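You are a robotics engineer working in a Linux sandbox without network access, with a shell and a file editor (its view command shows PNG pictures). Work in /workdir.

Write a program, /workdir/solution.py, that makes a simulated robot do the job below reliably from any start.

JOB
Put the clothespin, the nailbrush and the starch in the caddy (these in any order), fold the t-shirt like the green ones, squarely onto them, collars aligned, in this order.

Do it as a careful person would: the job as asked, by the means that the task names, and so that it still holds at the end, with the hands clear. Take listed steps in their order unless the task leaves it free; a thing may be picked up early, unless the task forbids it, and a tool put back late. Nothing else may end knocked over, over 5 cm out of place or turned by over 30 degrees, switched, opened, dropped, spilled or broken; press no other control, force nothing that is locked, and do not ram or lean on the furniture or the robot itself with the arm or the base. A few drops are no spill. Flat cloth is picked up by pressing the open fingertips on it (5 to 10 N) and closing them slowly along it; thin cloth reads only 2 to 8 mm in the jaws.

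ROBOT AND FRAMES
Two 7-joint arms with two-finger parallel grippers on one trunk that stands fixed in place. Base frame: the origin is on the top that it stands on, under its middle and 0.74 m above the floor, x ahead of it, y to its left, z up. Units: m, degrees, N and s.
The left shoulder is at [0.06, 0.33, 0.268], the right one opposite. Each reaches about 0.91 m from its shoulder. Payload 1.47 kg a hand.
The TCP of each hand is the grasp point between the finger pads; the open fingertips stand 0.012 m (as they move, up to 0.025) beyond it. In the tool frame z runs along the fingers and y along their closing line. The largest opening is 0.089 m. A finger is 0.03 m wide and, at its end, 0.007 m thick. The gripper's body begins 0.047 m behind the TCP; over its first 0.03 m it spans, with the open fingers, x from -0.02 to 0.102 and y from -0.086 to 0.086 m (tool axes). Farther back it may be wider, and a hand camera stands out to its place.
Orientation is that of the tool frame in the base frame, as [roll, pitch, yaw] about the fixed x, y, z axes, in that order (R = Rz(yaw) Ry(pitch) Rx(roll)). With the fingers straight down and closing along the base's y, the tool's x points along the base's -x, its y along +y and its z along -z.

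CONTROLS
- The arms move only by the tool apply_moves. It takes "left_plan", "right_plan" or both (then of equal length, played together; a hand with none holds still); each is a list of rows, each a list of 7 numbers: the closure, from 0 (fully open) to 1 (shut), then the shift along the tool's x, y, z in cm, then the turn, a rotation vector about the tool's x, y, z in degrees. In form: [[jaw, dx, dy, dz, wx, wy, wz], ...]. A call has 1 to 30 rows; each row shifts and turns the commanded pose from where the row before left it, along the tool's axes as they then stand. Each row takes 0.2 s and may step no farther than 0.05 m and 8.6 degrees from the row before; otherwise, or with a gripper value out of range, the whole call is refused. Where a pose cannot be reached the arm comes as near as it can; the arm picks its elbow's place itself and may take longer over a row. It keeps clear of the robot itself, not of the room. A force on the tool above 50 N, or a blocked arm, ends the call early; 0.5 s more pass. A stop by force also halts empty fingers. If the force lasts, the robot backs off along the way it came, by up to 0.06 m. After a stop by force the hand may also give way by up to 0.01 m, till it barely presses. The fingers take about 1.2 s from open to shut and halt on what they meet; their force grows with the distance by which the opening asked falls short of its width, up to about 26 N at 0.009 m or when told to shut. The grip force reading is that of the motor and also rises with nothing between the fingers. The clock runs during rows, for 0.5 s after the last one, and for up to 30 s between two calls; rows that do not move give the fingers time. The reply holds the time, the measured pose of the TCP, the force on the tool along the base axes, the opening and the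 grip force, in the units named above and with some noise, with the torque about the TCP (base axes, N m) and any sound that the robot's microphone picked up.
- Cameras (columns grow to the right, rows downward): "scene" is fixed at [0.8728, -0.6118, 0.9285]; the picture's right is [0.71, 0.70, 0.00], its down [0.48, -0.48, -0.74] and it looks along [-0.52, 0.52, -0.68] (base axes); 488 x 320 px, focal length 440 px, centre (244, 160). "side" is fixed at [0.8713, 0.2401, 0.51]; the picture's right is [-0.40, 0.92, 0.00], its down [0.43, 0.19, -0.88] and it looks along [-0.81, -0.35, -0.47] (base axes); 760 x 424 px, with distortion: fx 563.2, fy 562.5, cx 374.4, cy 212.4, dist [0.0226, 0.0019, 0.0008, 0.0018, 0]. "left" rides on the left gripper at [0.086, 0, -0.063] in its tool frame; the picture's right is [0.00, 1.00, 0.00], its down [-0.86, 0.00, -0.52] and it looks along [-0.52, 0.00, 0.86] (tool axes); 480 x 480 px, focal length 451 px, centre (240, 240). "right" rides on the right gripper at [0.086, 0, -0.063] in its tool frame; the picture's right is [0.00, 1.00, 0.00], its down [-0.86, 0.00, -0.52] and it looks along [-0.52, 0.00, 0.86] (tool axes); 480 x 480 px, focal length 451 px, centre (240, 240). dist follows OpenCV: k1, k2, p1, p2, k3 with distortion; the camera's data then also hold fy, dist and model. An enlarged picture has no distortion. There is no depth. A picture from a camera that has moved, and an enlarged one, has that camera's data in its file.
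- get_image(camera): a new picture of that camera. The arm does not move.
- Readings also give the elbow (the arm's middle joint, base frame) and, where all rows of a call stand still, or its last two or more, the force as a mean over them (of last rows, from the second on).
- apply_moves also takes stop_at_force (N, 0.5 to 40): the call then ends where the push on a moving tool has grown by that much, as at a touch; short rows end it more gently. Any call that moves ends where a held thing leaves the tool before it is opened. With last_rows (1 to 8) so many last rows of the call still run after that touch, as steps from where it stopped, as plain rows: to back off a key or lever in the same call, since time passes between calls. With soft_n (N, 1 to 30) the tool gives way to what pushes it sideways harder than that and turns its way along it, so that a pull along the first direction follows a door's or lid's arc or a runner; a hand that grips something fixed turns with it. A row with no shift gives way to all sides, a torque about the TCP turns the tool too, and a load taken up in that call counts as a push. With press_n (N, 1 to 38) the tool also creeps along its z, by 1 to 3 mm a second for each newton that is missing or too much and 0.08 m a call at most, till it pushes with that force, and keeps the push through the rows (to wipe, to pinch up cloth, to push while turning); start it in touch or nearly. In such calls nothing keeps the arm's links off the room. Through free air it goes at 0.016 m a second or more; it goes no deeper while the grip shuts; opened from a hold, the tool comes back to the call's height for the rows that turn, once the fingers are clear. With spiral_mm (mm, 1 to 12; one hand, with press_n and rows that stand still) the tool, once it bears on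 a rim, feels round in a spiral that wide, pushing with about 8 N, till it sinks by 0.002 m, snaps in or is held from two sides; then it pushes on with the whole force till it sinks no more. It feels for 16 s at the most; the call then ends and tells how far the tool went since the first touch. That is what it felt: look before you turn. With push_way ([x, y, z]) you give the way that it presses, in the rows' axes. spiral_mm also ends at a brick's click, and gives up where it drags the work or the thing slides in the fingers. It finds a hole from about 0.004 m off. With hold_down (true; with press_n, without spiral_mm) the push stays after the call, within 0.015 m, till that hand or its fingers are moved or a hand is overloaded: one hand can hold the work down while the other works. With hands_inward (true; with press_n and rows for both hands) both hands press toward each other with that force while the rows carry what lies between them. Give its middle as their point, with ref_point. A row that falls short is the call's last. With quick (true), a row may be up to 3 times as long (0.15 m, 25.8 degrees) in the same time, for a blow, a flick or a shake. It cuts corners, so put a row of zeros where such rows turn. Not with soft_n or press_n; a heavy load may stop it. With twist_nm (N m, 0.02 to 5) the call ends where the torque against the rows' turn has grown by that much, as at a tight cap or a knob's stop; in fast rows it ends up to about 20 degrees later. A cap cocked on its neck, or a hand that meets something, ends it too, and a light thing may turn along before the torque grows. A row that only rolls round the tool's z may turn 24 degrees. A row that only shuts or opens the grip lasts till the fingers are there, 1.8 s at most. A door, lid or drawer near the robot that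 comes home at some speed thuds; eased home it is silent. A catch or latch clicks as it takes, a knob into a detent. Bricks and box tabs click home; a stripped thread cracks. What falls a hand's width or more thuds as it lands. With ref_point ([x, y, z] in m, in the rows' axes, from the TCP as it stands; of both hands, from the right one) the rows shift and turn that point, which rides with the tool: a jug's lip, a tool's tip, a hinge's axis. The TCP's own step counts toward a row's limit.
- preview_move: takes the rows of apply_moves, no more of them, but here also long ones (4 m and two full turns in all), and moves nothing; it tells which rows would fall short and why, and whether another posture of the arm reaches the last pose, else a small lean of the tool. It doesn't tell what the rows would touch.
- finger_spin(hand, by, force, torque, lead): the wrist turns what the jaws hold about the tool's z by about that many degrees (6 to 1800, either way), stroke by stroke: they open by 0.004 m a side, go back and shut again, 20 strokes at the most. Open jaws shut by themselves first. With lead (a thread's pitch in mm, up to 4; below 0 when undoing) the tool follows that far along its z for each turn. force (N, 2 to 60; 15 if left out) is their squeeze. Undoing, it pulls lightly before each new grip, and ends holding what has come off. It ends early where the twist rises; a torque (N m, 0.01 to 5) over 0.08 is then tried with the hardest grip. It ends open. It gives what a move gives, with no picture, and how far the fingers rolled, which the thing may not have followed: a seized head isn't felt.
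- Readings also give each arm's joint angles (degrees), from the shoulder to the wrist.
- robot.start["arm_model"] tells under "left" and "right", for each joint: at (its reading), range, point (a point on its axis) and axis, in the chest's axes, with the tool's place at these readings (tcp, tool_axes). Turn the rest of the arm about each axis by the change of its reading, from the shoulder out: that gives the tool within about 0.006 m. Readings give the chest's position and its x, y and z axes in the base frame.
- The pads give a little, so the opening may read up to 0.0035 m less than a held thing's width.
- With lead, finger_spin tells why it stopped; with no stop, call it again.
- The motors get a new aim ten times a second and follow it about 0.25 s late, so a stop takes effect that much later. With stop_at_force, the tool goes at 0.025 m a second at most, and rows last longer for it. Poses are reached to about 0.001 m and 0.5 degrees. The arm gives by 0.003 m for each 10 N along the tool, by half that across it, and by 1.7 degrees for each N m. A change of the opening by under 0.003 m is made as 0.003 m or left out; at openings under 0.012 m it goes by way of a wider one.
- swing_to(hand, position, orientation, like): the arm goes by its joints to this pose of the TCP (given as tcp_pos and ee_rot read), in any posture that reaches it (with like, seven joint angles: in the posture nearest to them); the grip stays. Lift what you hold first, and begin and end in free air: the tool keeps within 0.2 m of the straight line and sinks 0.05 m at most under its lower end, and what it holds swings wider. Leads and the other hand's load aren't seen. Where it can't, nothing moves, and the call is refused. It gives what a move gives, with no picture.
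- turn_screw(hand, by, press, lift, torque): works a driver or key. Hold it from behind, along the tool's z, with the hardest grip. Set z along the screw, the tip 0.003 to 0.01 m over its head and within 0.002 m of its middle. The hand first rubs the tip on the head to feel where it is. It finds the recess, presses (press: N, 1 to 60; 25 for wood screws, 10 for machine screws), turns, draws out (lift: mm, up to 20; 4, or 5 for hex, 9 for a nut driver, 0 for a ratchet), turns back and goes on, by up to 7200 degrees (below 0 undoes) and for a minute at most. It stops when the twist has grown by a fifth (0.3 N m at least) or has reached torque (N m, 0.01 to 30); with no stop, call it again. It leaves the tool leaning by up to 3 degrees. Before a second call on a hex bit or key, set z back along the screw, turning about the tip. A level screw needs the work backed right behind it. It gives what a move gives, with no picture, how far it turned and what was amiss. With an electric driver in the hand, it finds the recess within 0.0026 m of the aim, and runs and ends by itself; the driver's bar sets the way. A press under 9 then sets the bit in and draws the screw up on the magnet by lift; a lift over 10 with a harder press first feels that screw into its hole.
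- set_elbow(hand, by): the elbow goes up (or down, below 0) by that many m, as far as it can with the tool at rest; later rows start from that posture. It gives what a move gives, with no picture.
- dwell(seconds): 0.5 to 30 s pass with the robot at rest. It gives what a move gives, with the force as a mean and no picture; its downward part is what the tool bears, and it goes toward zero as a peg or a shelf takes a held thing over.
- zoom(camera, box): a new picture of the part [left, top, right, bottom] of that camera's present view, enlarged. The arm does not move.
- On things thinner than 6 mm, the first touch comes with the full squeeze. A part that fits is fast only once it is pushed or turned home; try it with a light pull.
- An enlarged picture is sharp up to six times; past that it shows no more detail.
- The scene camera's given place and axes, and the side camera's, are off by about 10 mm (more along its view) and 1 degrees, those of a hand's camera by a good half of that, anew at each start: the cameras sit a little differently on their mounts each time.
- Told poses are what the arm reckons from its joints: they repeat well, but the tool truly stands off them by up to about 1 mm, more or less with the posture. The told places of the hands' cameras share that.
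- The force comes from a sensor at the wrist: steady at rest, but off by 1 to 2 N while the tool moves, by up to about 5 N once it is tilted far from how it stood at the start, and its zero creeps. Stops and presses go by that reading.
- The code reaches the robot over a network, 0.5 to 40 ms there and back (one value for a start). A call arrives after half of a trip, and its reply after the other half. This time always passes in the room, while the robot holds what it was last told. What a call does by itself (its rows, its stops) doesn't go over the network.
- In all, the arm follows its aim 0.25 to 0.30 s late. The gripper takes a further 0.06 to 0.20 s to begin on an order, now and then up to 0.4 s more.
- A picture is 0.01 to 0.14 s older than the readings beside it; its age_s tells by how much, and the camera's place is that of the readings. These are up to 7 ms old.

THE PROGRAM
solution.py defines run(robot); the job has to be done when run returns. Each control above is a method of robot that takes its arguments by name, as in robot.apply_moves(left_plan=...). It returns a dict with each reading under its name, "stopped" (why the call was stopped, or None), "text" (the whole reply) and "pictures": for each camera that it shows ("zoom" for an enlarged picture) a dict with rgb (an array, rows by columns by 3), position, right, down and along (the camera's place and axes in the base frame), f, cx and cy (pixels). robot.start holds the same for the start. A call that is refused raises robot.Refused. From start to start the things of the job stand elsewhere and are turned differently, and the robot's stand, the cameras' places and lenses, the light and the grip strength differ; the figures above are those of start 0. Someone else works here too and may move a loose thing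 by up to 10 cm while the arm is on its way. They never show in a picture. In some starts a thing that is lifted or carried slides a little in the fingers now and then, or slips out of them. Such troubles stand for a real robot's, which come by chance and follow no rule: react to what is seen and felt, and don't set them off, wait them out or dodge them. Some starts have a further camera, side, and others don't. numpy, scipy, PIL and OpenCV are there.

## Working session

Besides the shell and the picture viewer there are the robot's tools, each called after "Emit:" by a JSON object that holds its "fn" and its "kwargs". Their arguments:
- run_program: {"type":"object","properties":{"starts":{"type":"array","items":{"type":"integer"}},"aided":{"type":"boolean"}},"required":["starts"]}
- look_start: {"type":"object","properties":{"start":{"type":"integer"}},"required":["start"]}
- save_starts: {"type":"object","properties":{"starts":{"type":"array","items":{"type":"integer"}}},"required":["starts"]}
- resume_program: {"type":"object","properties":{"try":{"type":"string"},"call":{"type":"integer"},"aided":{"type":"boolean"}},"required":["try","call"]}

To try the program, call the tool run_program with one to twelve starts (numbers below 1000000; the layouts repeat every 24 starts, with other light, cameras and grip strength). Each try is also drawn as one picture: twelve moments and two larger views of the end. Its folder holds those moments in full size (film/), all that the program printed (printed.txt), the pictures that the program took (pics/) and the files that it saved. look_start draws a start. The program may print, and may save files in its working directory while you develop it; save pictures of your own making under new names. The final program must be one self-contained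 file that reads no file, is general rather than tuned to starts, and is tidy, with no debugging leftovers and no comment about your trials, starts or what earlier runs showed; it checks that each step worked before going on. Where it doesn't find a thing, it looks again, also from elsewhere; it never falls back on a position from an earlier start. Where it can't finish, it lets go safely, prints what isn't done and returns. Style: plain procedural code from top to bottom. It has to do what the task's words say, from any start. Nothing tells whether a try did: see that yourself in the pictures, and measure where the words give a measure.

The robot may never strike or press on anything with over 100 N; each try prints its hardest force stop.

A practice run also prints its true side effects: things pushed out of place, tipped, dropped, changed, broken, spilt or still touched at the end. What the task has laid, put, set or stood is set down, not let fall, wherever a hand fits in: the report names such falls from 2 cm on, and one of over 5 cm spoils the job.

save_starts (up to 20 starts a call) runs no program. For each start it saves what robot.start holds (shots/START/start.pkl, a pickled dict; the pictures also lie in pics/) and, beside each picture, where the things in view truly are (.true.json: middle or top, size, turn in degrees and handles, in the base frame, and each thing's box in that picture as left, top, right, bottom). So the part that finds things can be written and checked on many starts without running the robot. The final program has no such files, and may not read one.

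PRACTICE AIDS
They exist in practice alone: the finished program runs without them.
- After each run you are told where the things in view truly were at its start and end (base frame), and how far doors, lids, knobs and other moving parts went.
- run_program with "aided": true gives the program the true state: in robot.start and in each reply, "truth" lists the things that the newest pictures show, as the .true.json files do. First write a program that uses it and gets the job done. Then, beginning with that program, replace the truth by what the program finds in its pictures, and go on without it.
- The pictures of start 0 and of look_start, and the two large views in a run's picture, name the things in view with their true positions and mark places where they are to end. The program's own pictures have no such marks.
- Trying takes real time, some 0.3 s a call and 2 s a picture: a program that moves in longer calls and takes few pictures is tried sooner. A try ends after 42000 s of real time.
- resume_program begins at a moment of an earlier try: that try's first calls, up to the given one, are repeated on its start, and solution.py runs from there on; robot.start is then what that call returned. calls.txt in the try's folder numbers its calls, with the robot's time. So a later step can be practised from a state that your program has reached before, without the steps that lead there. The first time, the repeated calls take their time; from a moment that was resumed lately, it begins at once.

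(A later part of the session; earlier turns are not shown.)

```bash
cd /workdir && sed -n 1,520p solution.py
```

```text
import contextlib
import heapq
import itertools

import cv2
import numpy as np
from scipy.ndimage import gaussian_filter1d, uniform_filter1d
from scipy.optimize import least_squares
from scipy.spatial.transform import Rotation

LEFT, RIGHT = HANDS = ("left", "right")
SHOULDER = {LEFT: np.array([0.06, 0.33]), RIGHT: np.array([0.06, -0.33])}
SHOULDER_Z = 0.268
MAST = np.array([-0.02, 0.0])
CAMERA_IN_TOOL = np.array([0.086, 0.0, -0.063])
FINGERS_DOWN = Rotation.from_euler("xyz", [180, 0, 180], degrees=True)
MAX_OPENING = 0.089
TIP = 0.025  # the fingertips stand this far beyond the TCP at small openings

# Length, width and height of the rigid things.
SIZE = {
    "starch": (0.066, 0.036, 0.026),
    "nailbrush": (0.078, 0.030, 0.024),
    "clothespin": (0.085, 0.022, 0.016),
    "caddy": (0.150, 0.135, 0.042),
    "pile": (0.218, 0.184, 0.038),
}
PILE_TOP = 0.042

# The robot, its last readings, the openings asked and the camera mount errors.
state = {}


# ---------------------------------------------------------------- geometry

def unit(v):
    return np.asarray(v, float) / max(np.linalg.norm(v), 1e-9)


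def direction(degrees):
    return np.array([np.cos(np.radians(degrees)), np.sin(np.radians(degrees))])


def angle_of(v):
    return np.degrees(np.arctan2(v[1], v[0]))


def left_of(v):
    return np.array([-v[1], v[0]])


def distance(a, b):
    return float(np.linalg.norm(np.asarray(a)[:2] - np.asarray(b)[:2]))


def box_along(points, axis):
    """Middle, length and width of the box round the points that lies along axis."""
    axes = np.array([axis, left_of(axis)])
    low, high = (points @ axes.T).min(0), (points @ axes.T).max(0)
    return (low + high) / 2 @ axes, *(high - low)


def tightest_axis(points):
    """The long direction of the smallest rectangle round the points."""
    _, (a, b), turn = cv2.minAreaRect(np.float32(points * 1000))
    return direction(turn if a > b else turn + 90)


def area_of(polygon):
    return cv2.contourArea(np.float32(polygon))


def depth_in(polygon, point):
    """Distance of the point from the polygon's edge, below zero outside."""
    return cv2.pointPolygonTest(np.float32(polygon * 1000), tuple(map(float, point[:2] * 1000)), True) / 1000


# ---------------------------------------------------------------- arm poses
# A pose is [x, y, z, yaw, lean x, lean y, opening]. The yaw is not wrapped, since the wrist cannot
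# turn through its stop; the jaws close across it and the camera sits on its back side. The lean is
# the way, in degrees, in which the fingers point off the vertical.

class NotDone(Exception):
    """A step could not be done."""


def attitude(pose):
    lean = Rotation.from_rotvec([pose[5], -pose[4], 0], degrees=True)
    return lean * Rotation.from_euler("z", pose[3], degrees=True) * FINGERS_DOWN


def fingers_of(pose):
    """The direction in which the fingers point."""
    lean = np.radians(np.hypot(*pose[4:6]))
    return np.append(np.sin(lean) * unit(pose[4:6]), -np.cos(lean))


def bearing(hand, point):
    """Direction from the shoulder to the point; the wrist's stop lies at this yaw."""
    angle = angle_of(np.asarray(point)[:2] - SHOULDER[hand])
    return (angle + 160) % 360 - 160


def pose_now(hand):
    readings = state["readings"]
    place = np.array(readings[hand + "_tcp_pos"], float)
    turn = Rotation.from_euler("xyz", readings[hand + "_ee_rot"], degrees=True)
    fingers = turn.apply([0, 0, 1])
    lean = unit(fingers[:2]) * np.degrees(np.arccos(np.clip(-fingers[2], -1, 1)))
    yaw = (attitude([0, 0, 0, 0, *lean]) * FINGERS_DOWN.inv()).inv() * turn * FINGERS_DOWN.inv()
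    yaw = yaw.as_rotvec(degrees=True)[2]
    wrist = readings[hand + "_joint angles"][6] * (1 if hand == LEFT else -1)
    yaw += 360 * np.round((bearing(hand, place) + 180 + wrist - yaw) / 360)
    return np.array([*place, yaw, *lean, state["opening"][hand]])


def arm_at(hand, pose):
    """The flange's place from the shoulder, the span from shoulder to wrist, and how far out the elbow stands."""
    fingers = fingers_of(pose)
    flange = pose[:3] - 0.247 * fingers - np.append(SHOULDER[hand], SHOULDER_Z)
    wrist = flange - 0.076 * unit(flange - (flange @ fingers) * fingers)
    span = np.linalg.norm(wrist)
    rise = np.arcsin(wrist[2] / span) + np.arccos(np.clip((span ** 2 - 0.0346) / (0.595 * span), -1, 1))
    return flange, span, 0.298 * np.cos(rise)


def in_reach(hand, pose):
    """True where the arm is neither stretched out nor has its elbow far behind the shoulder."""
    flange, span, elbow = arm_at(hand, pose)
    return 0.125 < span < 0.615 and np.hypot(*flange[:2]) > 0.188 and elbow > (-0.15 if hand == LEFT else -0.11)


def hover(hand, pose, rise):
    """The pose with the fingertips raised, leaning so that the elbow keeps off a wall behind the robot."""
    for lean in range(0, 40, 3):
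        raised = np.array([*pose[:4], pose[4] - lean, *pose[5:]])
        raised[:3] += TIP * (fingers_of(pose) - fingers_of(raised)) + (0, 0, rise)
        flange, _, elbow = arm_at(hand, raised)
        if elbow > -0.115 or not 12 < pose[3] - bearing(hand, SHOULDER[hand] + flange[:2]) < 348:
            break
    return raised


def pose_at(hand, point, z, yaw, opening, lean=(0, 0), leeway=84):
    """The pose with the fingertips at the point and height, leaning no more than the arm needs."""
    outward = unit(np.asarray(point) - SHOULDER[hand])
    for extra in sorted(range(-min(leeway, 60), leeway + 1, 3), key=abs):
        pose = np.array([*point, z, yaw, *(np.asarray(lean) + extra * outward), opening])
        pose[:3] -= TIP * fingers_of(pose)
        if in_reach(hand, pose):
            return pose
    raise NotDone(f"the {hand} hand does not reach {np.round(point, 2)}")


def pinch_pose(hand, point, z, yaw, opening, tilt=0):
    """A pose in which both fingertips come down at once: it leans only about the closing line."""
    point = MAST + max(distance(point, MAST), 0.104) * unit(point - MAST)
    changes = itertools.product(range(-36, 37, 3), range(-60, 61, 10))
    for extra, turn in sorted(changes, key=lambda change: abs(change[0]) + 0.4 * abs(change[1])):
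        rise = 0.015 * abs(np.sin(np.radians(tilt + extra)))
        pose = np.array([*point, z + rise, yaw + turn, *((tilt + extra) * direction(yaw + turn)), opening])
        pose[:3] -= TIP * fingers_of(pose)
        if in_reach(hand, pose) and 15 < pose[3] - bearing(hand, point) < 345:
            return pose
    raise NotDone(f"the {hand} hand does not reach {np.round(point, 2)}")


def wound(hand, point, yaw):
    """The same yaw, within the wrist's range."""
    return bearing(hand, point) + (yaw - bearing(hand, point)) % 360


def half_turns(hand, stations):
    """The half turns to add to the yaws of (point, yaw) stations to keep the wrist off its stop."""
    wrist = [yaw - bearing(hand, point) for point, yaw in stations]
    return 180 * round(1 - (max(wrist) + min(wrist)) / 360)


def eye_pose(hand, point, z, yaw):
    """The pose in which the hand's camera stands over the point and looks straight down."""
    pose = np.array([*point, z, wound(hand, point, yaw), *(-31 * direction(yaw)), MAX_OPENING])
    pose[:3] -= attitude(pose).apply(CAMERA_IN_TOOL)
    return pose


def changed(pose, rise=0.0, opening=None, shift=(0, 0)):
    return np.array([*(pose[:2] + shift), pose[2] + rise, *pose[3:6], pose[6] if opening is None else opening])


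# ---------------------------------------------------------------- moving

def row_between(a, b):
    back = attitude(a).inv()
    closure, turn = np.clip(1 - b[6] / MAX_OPENING, 0, 1), (back * attitude(b)).as_rotvec(degrees=True)
    return [float(v) for v in (closure, *back.apply(b[:3] - a[:3]) * 100, *turn)]


def move(*legs, step=0.045, **options):
    """Go through legs, each a dict of a pose for one hand or both. True if nothing ended the move early."""
    hands = [hand for hand in HANDS if any(hand in leg for leg in legs)]
    paths, turn = {hand: [pose_now(hand)] for hand in hands}, 8.2
    if step > 0.05:
        options["quick"], turn = True, 20
    for leg in legs:
        ends = {hand: leg.get(hand, paths[hand][-1]) for hand in hands}
        gaps = {hand: ends[hand] - paths[hand][-1] for hand in hands}
        rows = max(max(np.linalg.norm(gap[:3]) / step, (abs(gap[3]) + np.linalg.norm(gap[4:6])) / turn)
                   for gap in gaps.values())
        rows = max(1, int(np.ceil(rows)))
        for hand in hands:
            paths[hand] += [ends[hand] - np.append(gaps[hand][:6], 0) * k / rows for k in range(rows)[::-1]]
    for first in range(0, len(paths[hands[0]]) - 1, 30):
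        parts = {hand: path[first:first + 31] for hand, path in paths.items()}
        plans = {hand + "_plan": list(map(row_between, part, part[1:])) for hand, part in parts.items()}
        reply = state["readings"] = state["robot"].apply_moves(**plans, **options)
        state["opening"].update({hand: part[-1][6] for hand, part in parts.items()})
        if reply["stopped"] or "short by" in reply["text"]:
            return False
    return True


def carry(*legs, **options):
    if not move(*legs, **options):
        raise NotDone(f"a move ended early ({state['readings']['stopped'] or 'out of reach'})")


def travel(hand, pose):
    """Take the hand to the pose through free air, with the elbow upright. True if it got there."""
    if tips_now(hand)[2] < 0.13:
        move({hand: hover(hand, pose_now(hand), 0.14 - tips_now(hand)[2])}, step=0.1)
    high, side = hover(hand, pose, max(0, 0.165 - pose[2])), 1 if hand == LEFT else -1
    heading = bearing(hand, high[:3] - 0.247 * fingers_of(high))
    upright = [-side * heading, -10, 0, 110, 0, 80, side * (high[3] - heading - 180)]
    try:
        state["readings"] = state["robot"].swing_to(
            hand=hand, position=high[:3].tolist(), like=list(map(float, upright)),
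            orientation=attitude(high).as_euler("xyz", degrees=True).tolist())
    except state["robot"].Refused:
        move({hand: high}, stop_at_force=12)
    if state["readings"]["stopped"]:
        return False
    gap = np.abs(pose - pose_now(hand))
    return max(gap[:3].max(), gap[3:6].max() / 1000, gap[6]) < 0.003 or move({hand: pose})


def opening_of(hand):
    return state["readings"][hand + "_opening"]


def tips_now(hand):
    pose = pose_now(hand)
    return pose[:3] + TIP * fingers_of(pose)


def park(hand):
    side = 1 if hand == LEFT else -1
    travel(hand, pose_at(hand, (0.4, 0.45 * side), 0.22, 180 - 60 * side, MAX_OPENING))


# ---------------------------------------------------------------- pictures

def table_colour(hand, colours):
    """The table's colour as this camera renders it: the commonest nearly grey one in all its pictures."""
    some = colours[::12, ::12].reshape(-1, 3)
    some = some[(np.abs(some[:, :2] - (-0.1, 0.1)).max(1) < 0.3) & (some[:, 2] > 4.2)]
    seen = state["greys"][hand] = np.vstack([state["greys"][hand], some])
    counts, reds, blues = np.histogram2d(*seen[:, :2].T, bins=24, range=((-0.4, 0.2), (-0.2, 0.4)))
    red, blue = np.unravel_index(cv2.GaussianBlur(counts, (0, 0), 1).argmax(), counts.shape)
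    return np.median(seen[np.hypot(*(seen[:, :2] - (reds[red] + 0.012, blues[blue] + 0.012)).T) < 0.06], axis=0)


def colour_masks(hand, rgb):
    """Masks of the known colours, judged against the table's."""
    logs = np.log(cv2.GaussianBlur(np.float32(rgb), (0, 0), 0.8) + 2)
    colours = np.dstack([logs[..., 0] - logs[..., 1], logs[..., 2] - logs[..., 1], logs[..., 1]])
    red, blue, light = np.moveaxis(colours - table_colour(hand, colours), 2, 0)
    masks = {
        "table": (np.hypot(red, blue) < 0.11) & (light > -0.5),
        "yellow": (blue < -0.66) & (red > 0.05) & (red < 0.6 - 0.6 * (blue + 1)) & (red < -0.6 * blue),
        "sun": (blue < -0.58) & (red > 0.7) & (red < -1.9 * blue),
        "teal": (red < -0.2) & (blue > -0.3) & (blue < -0.05),
        "pile": (red < -0.12) & (blue < -0.38),
        "caddy": (red > 0.72) & (blue > -0.5 * red) & (blue < -0.1),
        "starch": (blue + 0.6 * red > 0.075) & (red < 0.2) & (blue > 0.02),
        "starch in the shade": (blue + 0.6 * red > 0.075) & (red < 0.2) & (blue > 0.14),
        "clothespin": (red > 0.25) & (blue > -0.03 - 0.06 * red) & (light > -1.1),
        "nailbrush": (red > 0.2) & (blue < -0.22) & (blue < -0.6 * red) & (blue > -2 * red),
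    }
    masks = {name: np.uint8(mask & (light > -1.9)) for name, mask in masks.items()}
    shirt = cv2.erode(masks["yellow"] | masks["sun"], np.ones((9, 9)))
    masks["nailbrush"] &= 1 - cv2.dilate(shirt, np.ones((19, 19)))  # the shirt's blurred edge has its colour
    return masks


def look(hand):
    """A picture from the hand's camera, taken once its fingers have opened out of the way."""
    if opening_of(hand) < state["opening"][hand] - 0.006:
        state["readings"] = state["robot"].dwell(seconds=1.2)
    view = dict(state["robot"].get_image(camera=hand)["pictures"][hand], hand=hand)
    view["masks"] = colour_masks(hand, view["rgb"])
    return view


def look_down(hand, point, z):
    """A picture from straight above the point."""
    for yaw in sorted(bearing(hand, point) + np.arange(40, 321, 20), key=lambda yaw: abs(yaw - pose_now(hand)[3])):
        if in_reach(hand, eye_pose(hand, point, z, yaw)):
            travel(hand, eye_pose(hand, point, z, yaw))
            break
    return look(hand)


def camera(view, mount=None):
    """Place and axes of the view's camera, corrected for how it sits on its mount."""
    mount = state["mount"][view["hand"]] if mount is None else mount
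    axes = np.array([view["right"], view["down"], view["along"]], float).T
    return np.array(view["position"]) + axes @ mount[:3], axes @ Rotation.from_rotvec(mount[3:]).as_matrix()


def pixel_rays(view, pixels):
    centre = np.array([view["cx"], view["cy"]]) - 0.5
    return np.column_stack([(pixels - centre) / view["f"], np.ones(len(pixels))])


def on_plane(view, pixels, z):
    place, axes = camera(view)
    rays = pixel_rays(view, pixels) @ axes.T
    return place[:2] + rays[:, :2] * (place[2] - z) / np.maximum(-rays[:, 2:], 0.05)


def share_of_table_round(view, contour):
    inner, outer = (cv2.drawContours(np.zeros_like(view["masks"]["table"]), [contour], 0, 1, t) for t in (9, 21))
    cv2.drawContours(inner, [contour], 0, 1, -1)
    return view["masks"]["table"][outer > inner].sum() / max(1, (outer > inner).sum())


def outlines(view, mask, z, bridge=0.0, on_table=0.0):
    """Outlines of a mask's patches on the plane at height z, the largest first."""
    mask = cv2.medianBlur(mask, 3)
    size = 2 * int(bridge / 2 * view["f"] / (view["position"][2] - z)) + 1
    disc = cv2.getStructuringElement(cv2.MORPH_ELLIPSE, (size, size))
    contours, _ = cv2.findContours(cv2.morphologyEx(mask, cv2.MORPH_CLOSE, disc),
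                                   cv2.RETR_EXTERNAL, cv2.CHAIN_APPROX_NONE)
    contours = [c for c in contours if len(c) > 30 and share_of_table_round(view, c) >= on_table]
    return sorted((on_plane(view, c[:, 0], z) for c in contours), key=area_of, reverse=True)


def find_thing(view, name, slack=0.02, near=None):
    """Middle and long axis of the patch on the table that has this thing's colour and size, or None."""
    length, width, height = SIZE[name]
    z = height if name in ("caddy", "pile") else height / 2
    things = []
    bridges = {"clothespin": [0.004], "nailbrush": [0.016, 0.006]}.get(name, [0.016])
    masks = [mask for colour, mask in view["masks"].items() if colour.startswith(name)]
    for outline in (found for mask in masks for gap in bridges for found in outlines(view, mask, z, gap, on_table=0.3)):
        axis = tightest_axis(outline)
        if name == "clothespin":
            hull = cv2.convexHull(np.float32(outline * 1000))
            m = cv2.moments(hull)
            axis = direction(np.degrees(np.arctan2(2 * m["mu11"], m["mu20"] - m["mu02"])) / 2)
        middle, a, b = box_along(outline, axis)
        if name != "pile" and (depth_in(state["table"], middle) < 0.3 * width or distance(middle, MAST) < 0.1):
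            continue  # the pile alone may lie beyond the surveyed part of the table
        misfit = max(abs(a - length), abs(b - width))
        if misfit < slack and area_of(outline) > 0.4 * length * width:
            strayed = 0 if near is None else max(0, distance(middle, near) - 0.03)
            things.append(dict(middle=middle, axis=axis, outline=outline, misfit=misfit + strayed))
    return min(things, key=lambda thing: thing["misfit"], default=None)


def shirt_mask(view):
    return view["masks"]["yellow"] | view["masks"]["sun"] | view["masks"]["teal"]


def shirt_outline(view, z=0.004, bridge=0.006):
    found = outlines(view, shirt_mask(view), z, bridge)
    return found[0] if found and area_of(found[0]) > 0.004 else None


# ---------------------------------------------------------------- camera mounts

def plan_picture(view, corner, cell=0.0015, size=(800, 520)):
    """The view's fine detail as seen from above on a common grid, and the map from that grid to its pixels."""
    place, axes = camera(view)
    lens = np.array([[view["f"], 0, view["cx"] - 0.5], [0, view["f"], view["cy"] - 0.5], [0, 0, 1]])
    grid = lens @ axes.T @ np.array([[0, cell, 0], [cell, 0, 0], np.append(corner, 0.02) - place]).T
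    free = np.ones(view["rgb"].shape[:2], np.uint8)
    free[310:, :100] = free[310:, 380:] = 0
    free, grey = (cv2.warpPerspective(image, grid, size, flags=cv2.WARP_INVERSE_MAP | cv2.INTER_LINEAR)
                  for image in (free, np.log(np.float32(view["rgb"]).sum(2) + 30)))
    detail = cv2.GaussianBlur(grey, (0, 0), 0.8) - cv2.GaussianBlur(grey, (0, 0), 5)
    return detail, cv2.erode(free, np.ones((31, 31)), borderValue=0), grid


def matched_pixels(plan_a, plan_b, patch=10, search=18):
    """Pixels of the same spots in two views."""
    (a, free_a, grid_a), (b, free_b, grid_b) = plan_a, plan_b
    mask = np.pad((free_a & free_b)[30:-30, 30:-30], 30)
    corners = cv2.goodFeaturesToTrack(a, 60, 0.02, 7, mask=mask, blockSize=7)
    pairs, wide = [], patch + search
    for col, row in [] if corners is None else corners[:, 0].astype(int):
        fit = cv2.matchTemplate(b[row - wide:row + wide + 1, col - wide:col + wide + 1],
                                a[row - patch:row + patch + 1, col - patch:col + patch + 1], cv2.TM_CCOEFF_NORMED)
        y, x = np.unravel_index(fit.argmax(), fit.shape)
        if fit[y, x] > 0.8 and 0 < min(x, y) and max(x, y) < 2 * search:
            dx, dy = ((after - before) / (4 * peak - 2 * before - 2 * after + 1e-9)
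                      for before, peak, after in (fit[y, x - 1:x + 2], fit[y - 1:y + 2, x]))
            pairs.append([grid_a @ [col, row, 1], grid_b @ [col + x - search + dx, row + y - search + dy, 1]])
    pairs = np.array(pairs).reshape(-1, 2, 3)
    return pairs[:, 0, :2] / pairs[:, 0, 2:], pairs[:, 1, :2] / pairs[:, 1, 2:]


def calibrate(views):
    """Find the mount errors of both hand cameras with which the rays to matched spots meet."""
    plans = [plan_picture(view, (-0.12, -0.6)) for view in views]
    matches = []
    for i, j in itertools.combinations(range(len(views)), 2):
        a, b = matched_pixels(plans[i], plans[j])
        matches.append((i, j, pixel_rays(views[i], a), pixel_rays(views[j], b)))
    usual = np.array([0.004, 0.004, 0.007, 0.009, 0.009, 0.009])

    def misses(errors):
        mounts = dict(zip(HANDS, errors.reshape(2, 6) * usual))
        cameras = [camera(view, mounts[view["hand"]]) for view in views]
        gaps = []
        for i, j, a, b in matches:
            across = np.cross(a @ cameras[i][1].T, b @ cameras[j][1].T)
            gaps.append(across @ (cameras[i][0] - cameras[j][0]) / np.linalg.norm(across, axis=1) / 0.001)
        gaps = np.concatenate(gaps)
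        return np.append(gaps / (1 + gaps ** 2) ** softness, errors)

    errors = np.zeros(12)
    for softness in (0.25, 0.4):
        errors = least_squares(misses, errors).x
    state["mount"] = dict(zip(HANDS, errors.reshape(2, 6) * usual))


# ---------------------------------------------------------------- shapes of the shirt and the pile
# A frame is [x, y, angle]. A shirt's frame stands on the middle of its near end and points to the collar.

def mirrored(half):
    half = np.array(half)
    return np.vstack([half * (1, -1), half[::-1]])


FLAT = mirrored([(0, 0.156), (0.24, 0.161), (0.228, 0.2), (0.312, 0.253), (0.379, 0.135), (0.412, 0.066),
                 (0.425, 0.053), (0.414, 0.01)])
FOLDED = mirrored([(0, 0.084), (0.198, 0.092), (0.208, 0.06), (0.218, 0.05), (0.208, 0.01)])


def axes_of(frame):
    return np.array([direction(frame[2]), direction(frame[2] + 90)])


def placed(frame, points):
    return frame[:2] + np.asarray(points) @ axes_of(frame)


def in_frame(frame, points):
    return (points - frame[:2]) @ axes_of(frame).T


def evenly(outline, step):
    """The outline, anticlockwise, as points at equal steps."""
    if cv2.contourArea(np.float32(outline), True) < 0:
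        outline = outline[::-1]
    ring = np.vstack([outline, outline[:1]])
    gone = np.append(0, np.cumsum(np.linalg.norm(np.diff(ring, axis=0), axis=1)))
    return np.column_stack([np.interp(np.arange(0, gone[-1], step), gone, ring[:, k]) for k in (0, 1)])


def gaps_to(polygon, points):
    """Distances of the points from the polygon's edge."""
    edges = np.roll(polygon, -1, 0) - polygon
    offsets = points[:, None] - polygon
    share = np.clip((offsets * edges).sum(2) / ((edges ** 2).sum(1) + 1e-12), 0, 1)
    return np.linalg.norm(offsets - share[..., None] * edges, axis=2).min(1)


def depths_in(convex, points):
    """How deep the points lie in an anticlockwise convex polygon, below zero outside."""
    inward = np.array([left_of(unit(edge)) for edge in np.roll(convex, -1, 0) - convex])
    return (points @ inward.T - (convex * inward).sum(1)).min(1)


def fit_frame(outline, shape, guess):
    """The frame near the guess in which the shape matches the outline, and the mean gap that is left."""
    points, frame = evenly(outline, 0.006), np.array(guess, float)
    for softness in (0.02, 0.004):
        frame = least_squares(lambda f: gaps_to(shape, in_frame(f, points)), frame, loss="cauchy",
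                              f_scale=softness, x_scale=(0.01, 0.01, 3)).x
    return frame, gaps_to(shape, in_frame(frame, points)).mean()


def folded_frame(outline):
    """The frame of a folded shirt, told by the collar's two tips."""
    middle, axis = box_along(outline, tightest_axis(outline))[0], angle_of(tightest_axis(outline))
    guesses = [(*(middle - 0.109 * direction(turn)), turn) for turn in axis + np.arange(0, 360, 90)]
    return np.array(min(guesses, key=lambda guess: fit_frame(outline, FOLDED, guess)[1]))


def covered_share(outline, frame, along, across):
    """How much of a rectangle in the frame lies within the outline."""
    spots = placed(frame, list(itertools.product(np.linspace(*along, 14), np.linspace(*across, 14))))
    return np.mean([depth_in(outline, spot) > 0 for spot in spots])


def last_inside(outline, point, way):
    """Where the line from a point within the outline leaves it."""
    while depth_in(outline, point) > 0:
        point = point + 0.001 * way
    return point


def neck_of(outline, frame):
    """The point midway between the collar's two tips, or None where they do not stand out."""
    local = in_frame(frame, evenly(outline, 0.001))
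    acrosses = np.arange(-0.12, 0.1201, 0.002)
    reach = np.array([local[np.abs(local[:, 1] - across) < 0.004, 0].max(initial=-1) for across in acrosses])
    reach = np.maximum(reach, reach.max() - 0.04)
```

```bash
cd /workdir && ls runs/028_start886 runs/028_start886/film; ls -t view | head; echo; for d in runs/028_start*; do echo "$d: $(tail -1 $d/calls.txt | cut -c1-70) | printed: $(cat $d/printed.txt | head -c 200)"; done
```

```text
runs/028_start886:
calls.txt
film
film.png
pics
printed.txt
solution.py

runs/028_start886/film:
00_0s.png
01_28s.png
02_44s.png
03_69s.png
04_92s.png
05_115s.png
06_137s.png
07_172s.png
08_215s.png
09_272s.png
10_325s.png
11_394s.png
b.png
a.png
items.png
col.png
cal0.png
heap2.png
b6_flat2.png
layouts.png
b6_hang.png
b6_held.png

runs/028_start875: 247 449.3 s swing_to | printed: 
runs/028_start876: 265 449.9 s swing_to | printed: 
runs/028_start877: 322 587.6 s swing_to | printed: 
runs/028_start878: 249 430.9 s swing_to | printed: 
runs/028_start879: 225 371.9 s swing_to | printed: 
runs/028_start880: 230 381.6 s swing_to | printed: 
runs/028_start881: 264 450.3 s swing_to | printed: 
runs/028_start882: 248 437.1 s swing_to | printed: 
runs/028_start883: 86 103.7 s swing_to | printed: Not done: the t-shirt does not lie neatly on the pile in its place, since there is no way to push the pile.
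runs/028_start884: 281 497.4 s swing_to | printed: 
runs/028_start885: 857 1522.5 s swing_to | printed: 
runs/028_start886: 238 394.4 s swing_to | printed: 
```

```bash
cd /workdir && grep -n "^def " solution.py | sed -n 55,140p; grep -nE "open\(|pickle|np\.load|imread|imwrite|truth" solution.py
```

```text
508:def last_inside(outline, point, way):
515:def neck_of(outline, frame):
528:def toward(frame, neck):
533:def on_near_end(outline, frame):
542:def inward_at(outline, tip):
549:def stitch_scores(view, points):
563:def stitched_edges(view, outline):
578:def find_hem(view, outline):
585:def hull_of(outline):
589:def corners_of(outline):
593:def free_corners(view, outline):
602:def outermost(outline, frame, angle):
608:def shows_print(view):
615:def table_outline(views):
621:def footprint(thing, name):
626:def robot_footprints():
631:def plan_room():
675:def look_from(point):
680:def search(name, near, tries):
689:def slot_in(caddy, name):
697:def grip_pose(name, middle, yaw, z, opening, tilt):
702:def holds(name):
706:def nudge(name, middle):
716:def pick(name, thing, tilt):
741:def set_in(name, caddy, tilt):
762:def look_at_caddy(near=None, aside=0.0):
776:def fill_caddy():
792:def slide_caddy(target):
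816:def look_at_pile(points):
828:def survey():
855:def holding(hand):
859:def clear_of_things(point):
865:def with_room(point, way):
870:def pinch(poses, force=6, leader=None, rows=2):
891:def release(hands, shift=(0, 0)):
901:def put_down():
916:def fetch_shirt(outline):
927:def lean_apart(span):
932:def abreast(frame, along, z, span, lean=0):
939:def tension():
944:def stretch(frame, along, z, span, most):
955:def overview():
990:def trailing_cuff(view, low, way):
1007:def lay_between_hands(lift, span):
1017:def lay_by_ends(outline, corner):
1037:def pinch_both(left, right, z):
1049:def lay_by_corners(outline, angles):
1059:def lay_by_hem(outline, hem, way_down):
1079:def flat_frame(outline):
1091:def corner_to_hang_by(view, outline, mishaps):
1098:def hem_to_lay_by(view, outline, frame, crosswise):
1110:def spread_shirt():
1149:def fold_over(poses, landings, end_height, turns=(0, 0)):
1165:def fold_side(outline, frame, side):
1191:def fold_across(outline, frame):
1210:def fold_shirt():
1230:def follow_pile(near, covered):
1246:def push_pose(middle, facing, depth, slant, flip, tilt):
1262:def next_push(target, heading, obstacles, tilt, failed):
1299:def push(poses, way):
1311:def push_pile(target, heading, bundle=None):
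1326:def spine_poses(frame, z, lean=0):
1332:def lay_on_pile(frame, outline):
1352:def fault_on_pile():
1379:def make_room():
1386:def bring_pile(frame, outline):
1397:def clear_pile():
1411:def stack_shirt():
1430:def let_go():
1439:def attempt(step, *arguments):
1448:def run(robot):
```

View /workdir/runs/028_start886/film.png

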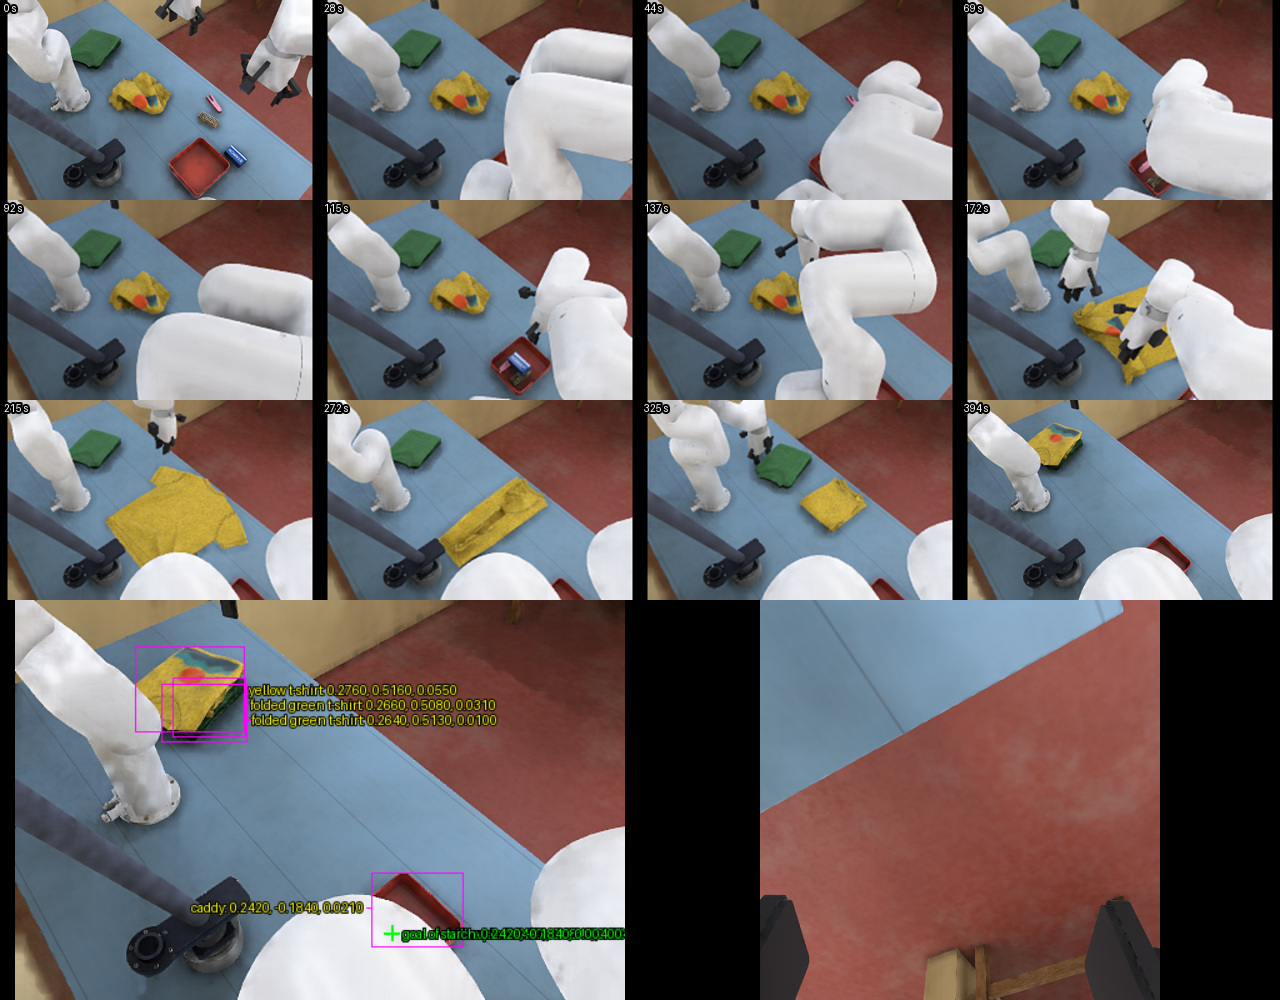

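```bash
cd /workdir && sed -n 686,815p solution.py; sed -n 20,95p runs/028_start886/calls.txt | cut -c1-160
```

```text
    return None


def slot_in(caddy, name):
    """The thing's place in the caddy and the hand's yaw there, with the camera away from the shoulder."""
    outward = caddy["axis"] * np.sign(caddy["axis"] @ (caddy["middle"] - SHOULDER[RIGHT]))
    along, across = SLOTS[name][0]
    point = caddy["middle"] + along * outward + across * left_of(outward)
    return point, wound(RIGHT, point, angle_of(-outward))


def grip_pose(name, middle, yaw, z, opening, tilt):
    point = middle - SLOTS[name][2] * direction(yaw)
    return pose_at(RIGHT, point, z + 0.015 * np.sin(np.radians(tilt)), yaw, opening, tilt * direction(yaw))


def holds(name):
    return opening_of(RIGHT) > SLOTS[name][1] - 0.012


def nudge(name, middle):
    """Draw a thing that leaves no room for the fingers away from the caddy, with the fingertips on its top."""
    top = changed(pose_now(RIGHT), opening=0)
    top[:3] = *middle, SIZE[name][2] + TIP
    move({RIGHT: changed(pose_now(RIGHT), 0.04)}, {RIGHT: changed(top, 0.06)})
    move({RIGHT: changed(top, 0.01)})
    move({RIGHT: changed(top, -0.006)}, stop_at_force=3)
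    move({RIGHT: changed(pose_now(RIGHT), shift=0.03 * unit(middle - state["caddy"]["middle"]))}, step=0.008, press_n=3)


def pick(name, thing, tilt):
    """Take the thing, looking at it again on the way down. True if it is in the hand."""
    span = SLOTS[name][1]
    wide = span + 0.02
    for z in (0.16, 0.06, 0.06, 0.06):
        yaw = angle_of(thing["axis"]) + (90 if name == "starch" else 0)
        yaw += half_turns(RIGHT, [(thing["middle"], yaw)])
        aim = thing["middle"]
        move({RIGHT: pose_at(RIGHT, aim, z, yaw, wide)}, step=0.12)
        thing = find_thing(look(RIGHT), name, slack=0.028, near=aim)
        if thing is None:
            return False
        if z < 0.1 and distance(thing["middle"], aim) < 0.006:
            break
    yaw += (angle_of(thing["axis"]) + (90 if name == "starch" else 0) - yaw + 90) % 180 - 90
    low = grip_pose(name, thing["middle"], yaw, 0.003 if span < 0.05 else 0.0, wide, tilt)
    move({RIGHT: changed(low, 0.035)})
    if move({RIGHT: low}, stop_at_force=8):
        move({RIGHT: changed(low, opening=span - 0.005 if name == "starch" else 0)})
    else:
        nudge(name, thing["middle"])
    move({RIGHT: hover(RIGHT, pose_now(RIGHT), 0.1)})
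    return state["opening"][RIGHT] < wide and holds(name)


def set_in(name, caddy, tilt):
    """Lower the held thing into the caddy until it stands, and let go."""
    point, yaw = slot_in(caddy, name)
    shut = state["opening"][RIGHT]
    floor = 0.004 + (0.003 if SLOTS[name][1] < 0.05 else 0.0)
    for shift in ((0, 0), (0.01, 0), (-0.01, 0), (0, 0.01), (0, -0.01), None):
        aim = caddy["middle"] if shift is None else point + shift[0] * direction(yaw) + shift[1] * direction(yaw + 90)
        low = grip_pose(name, aim, yaw, floor - 0.001, shut, tilt)
        if tips_now(RIGHT)[2] > 0.08:
            move({RIGHT: hover(RIGHT, low, 0.1)})
        move({RIGHT: changed(low, 0.052)})
        if not holds(name):
            return
        move({RIGHT: low}, stop_at_force=5)
        if pose_now(RIGHT)[2] < low[2] + 0.013 or shift is None:
            break
        move({RIGHT: changed(pose_now(RIGHT), 0.02)})
    here = changed(pose_now(RIGHT), opening=opening_of(RIGHT) + 0.008)
    move({RIGHT: here}, {RIGHT: here}, {RIGHT: changed(here, 0.045)}, {RIGHT: hover(RIGHT, here, 0.1)})


def look_at_caddy(near=None, aside=0.0):
    """Find the caddy again, and name the things that do not show in it."""
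    near = state["caddy"]["middle"] if near is None else near
    for point in (near, *LOOKOUTS):
        view = look_from((max(point[0], 0.33), point[1] + aside))
        caddy = find_thing(view, "caddy", near=near)
        if caddy:
            state["caddy"] = caddy
            inside = {name: sum(area_of(patch) for patch in outlines(view, view["masks"][name], 0.025, 0.008)
                                if depth_in(footprint(caddy, "caddy"), patch.mean(0)) > 0.008) for name in SLOTS}
            return [name for name in SLOTS if inside[name] < 0.15 * SIZE[name][0] * SIZE[name][1]]
    raise NotDone("the caddy is not to be seen")


def fill_caddy():
    """Put the things in one by one, each until it shows in the caddy."""
    missing = look_at_caddy()
    for name in SLOTS:
        for tries in itertools.count():
            if name not in missing:
                break
            if tries == 6:
                raise NotDone(f"the {name} is not in the caddy")
            thing = search(name, state["caddy"]["middle"] + (0.1, 0), tries)
            tilt = 15 if distance(state["caddy"]["middle"], SHOULDER[RIGHT]) < 0.24 else 0
            if thing and pick(name, thing, tilt):
                set_in(name, state["caddy"], tilt)
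            missing = look_at_caddy(aside=0 if thing else 0.06 + 0.015 * tries)


def slide_caddy(target):
    """Take the caddy by the rim of a wall and slide it over the table to the target."""
    for _ in range(4):
        caddy = state["caddy"]
        shift = target - caddy["middle"]
        if np.linalg.norm(shift) < 0.012:
            return
        walls = [(caddy["middle"] + side * (size / 2 - 0.002) * axis, axis) for side in (1, -1)
                 for size, axis in zip(SIZE["caddy"], (caddy["axis"], left_of(caddy["axis"])))]
        point, across = max(walls, key=lambda wall: min(distance(wall[0] + k * shift, SHOULDER[RIGHT]) for k in (0, 1)))
        yaw = angle_of(across) + 90
        yaw += half_turns(RIGHT, [(point, yaw), (point + shift, yaw)])
        low = pinch_pose(RIGHT, point, 0.033, yaw, 0.03)
        travel(RIGHT, hover(RIGHT, low, 0.1))
        move({RIGHT: changed(low, 0.02)})
        if move({RIGHT: low}, stop_at_force=5):
            move({RIGHT: changed(low, opening=0)})
            move({RIGHT: changed(low, 0.001, 0, shift)}, step=0.015)
        here = changed(pose_now(RIGHT), opening=0.024)
        move({RIGHT: here}, {RIGHT: changed(here, 0.02)}, {RIGHT: hover(RIGHT, here, 0.1)})
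        look_at_caddy(target)
    raise NotDone("the caddy does not slide to its place")


20 22.1 s get_image
21 23.9 s swing_to
22 23.9 s get_image
23 25.9 s apply_moves
24 25.9 s get_image
25 27.5 s apply_moves
26 27.5 s get_image
27 28.7 s apply_moves
28 31.4 s apply_moves
29 32.7 s apply_moves
30 33.8 s apply_moves
31 37.6 s apply_moves
32 38.5 s apply_moves
33 41.5 s apply_moves
34 43.5 s apply_moves
35 44.2 s apply_moves
36 46.9 s swing_to
37 48.2 s apply_moves
38 48.2 s get_image
39 50.0 s swing_to
40 50.0 s get_image
41 51.2 s apply_moves
42 51.2 s get_image
43 52.3 s apply_moves
44 52.3 s get_image
45 53.5 s apply_moves
46 56.2 s apply_moves
47 57.5 s apply_moves
48 59.4 s apply_moves
49 63.1 s apply_moves
50 64.1 s apply_moves
51 66.7 s apply_moves
52 68.6 s apply_moves
53 69.5 s apply_moves
54 72.4 s swing_to
55 73.7 s apply_moves
56 73.7 s get_image
57 74.7 s swing_to
58 74.8 s get_image
59 76.8 s apply_moves
60 76.8 s get_image
61 77.7 s apply_moves
62 77.8 s get_image
63 78.8 s apply_moves
64 80.8 s apply_moves
65 82.0 s apply_moves
66 83.7 s apply_moves
67 84.8 s apply_moves
68 85.8 s apply_moves
69 88.1 s apply_moves
70 88.9 s apply_moves
71 89.6 s apply_moves
72 91.5 s apply_moves
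73 92.3 s apply_moves
74 93.0 s apply_moves
75 95.4 s apply_moves
76 96.2 s apply_moves
77 96.9 s apply_moves
78 98.9 s apply_moves
79 99.7 s apply_moves
80 100.4 s apply_moves
81 102.5 s apply_moves
82 103.2 s apply_moves
83 104.4 s apply_moves
84 105.9 s apply_moves
85 108.0 s apply_moves
86 110.7 s swing_to
87 111.9 s apply_moves
88 112.0 s get_image
89 114.8 s swing_to
90 116.1 s apply_moves
91 117.1 s apply_moves
92 118.4 s apply_moves
93 119.7 s apply_moves
94 122.6 s apply_moves
95 124.5 s apply_moves
```

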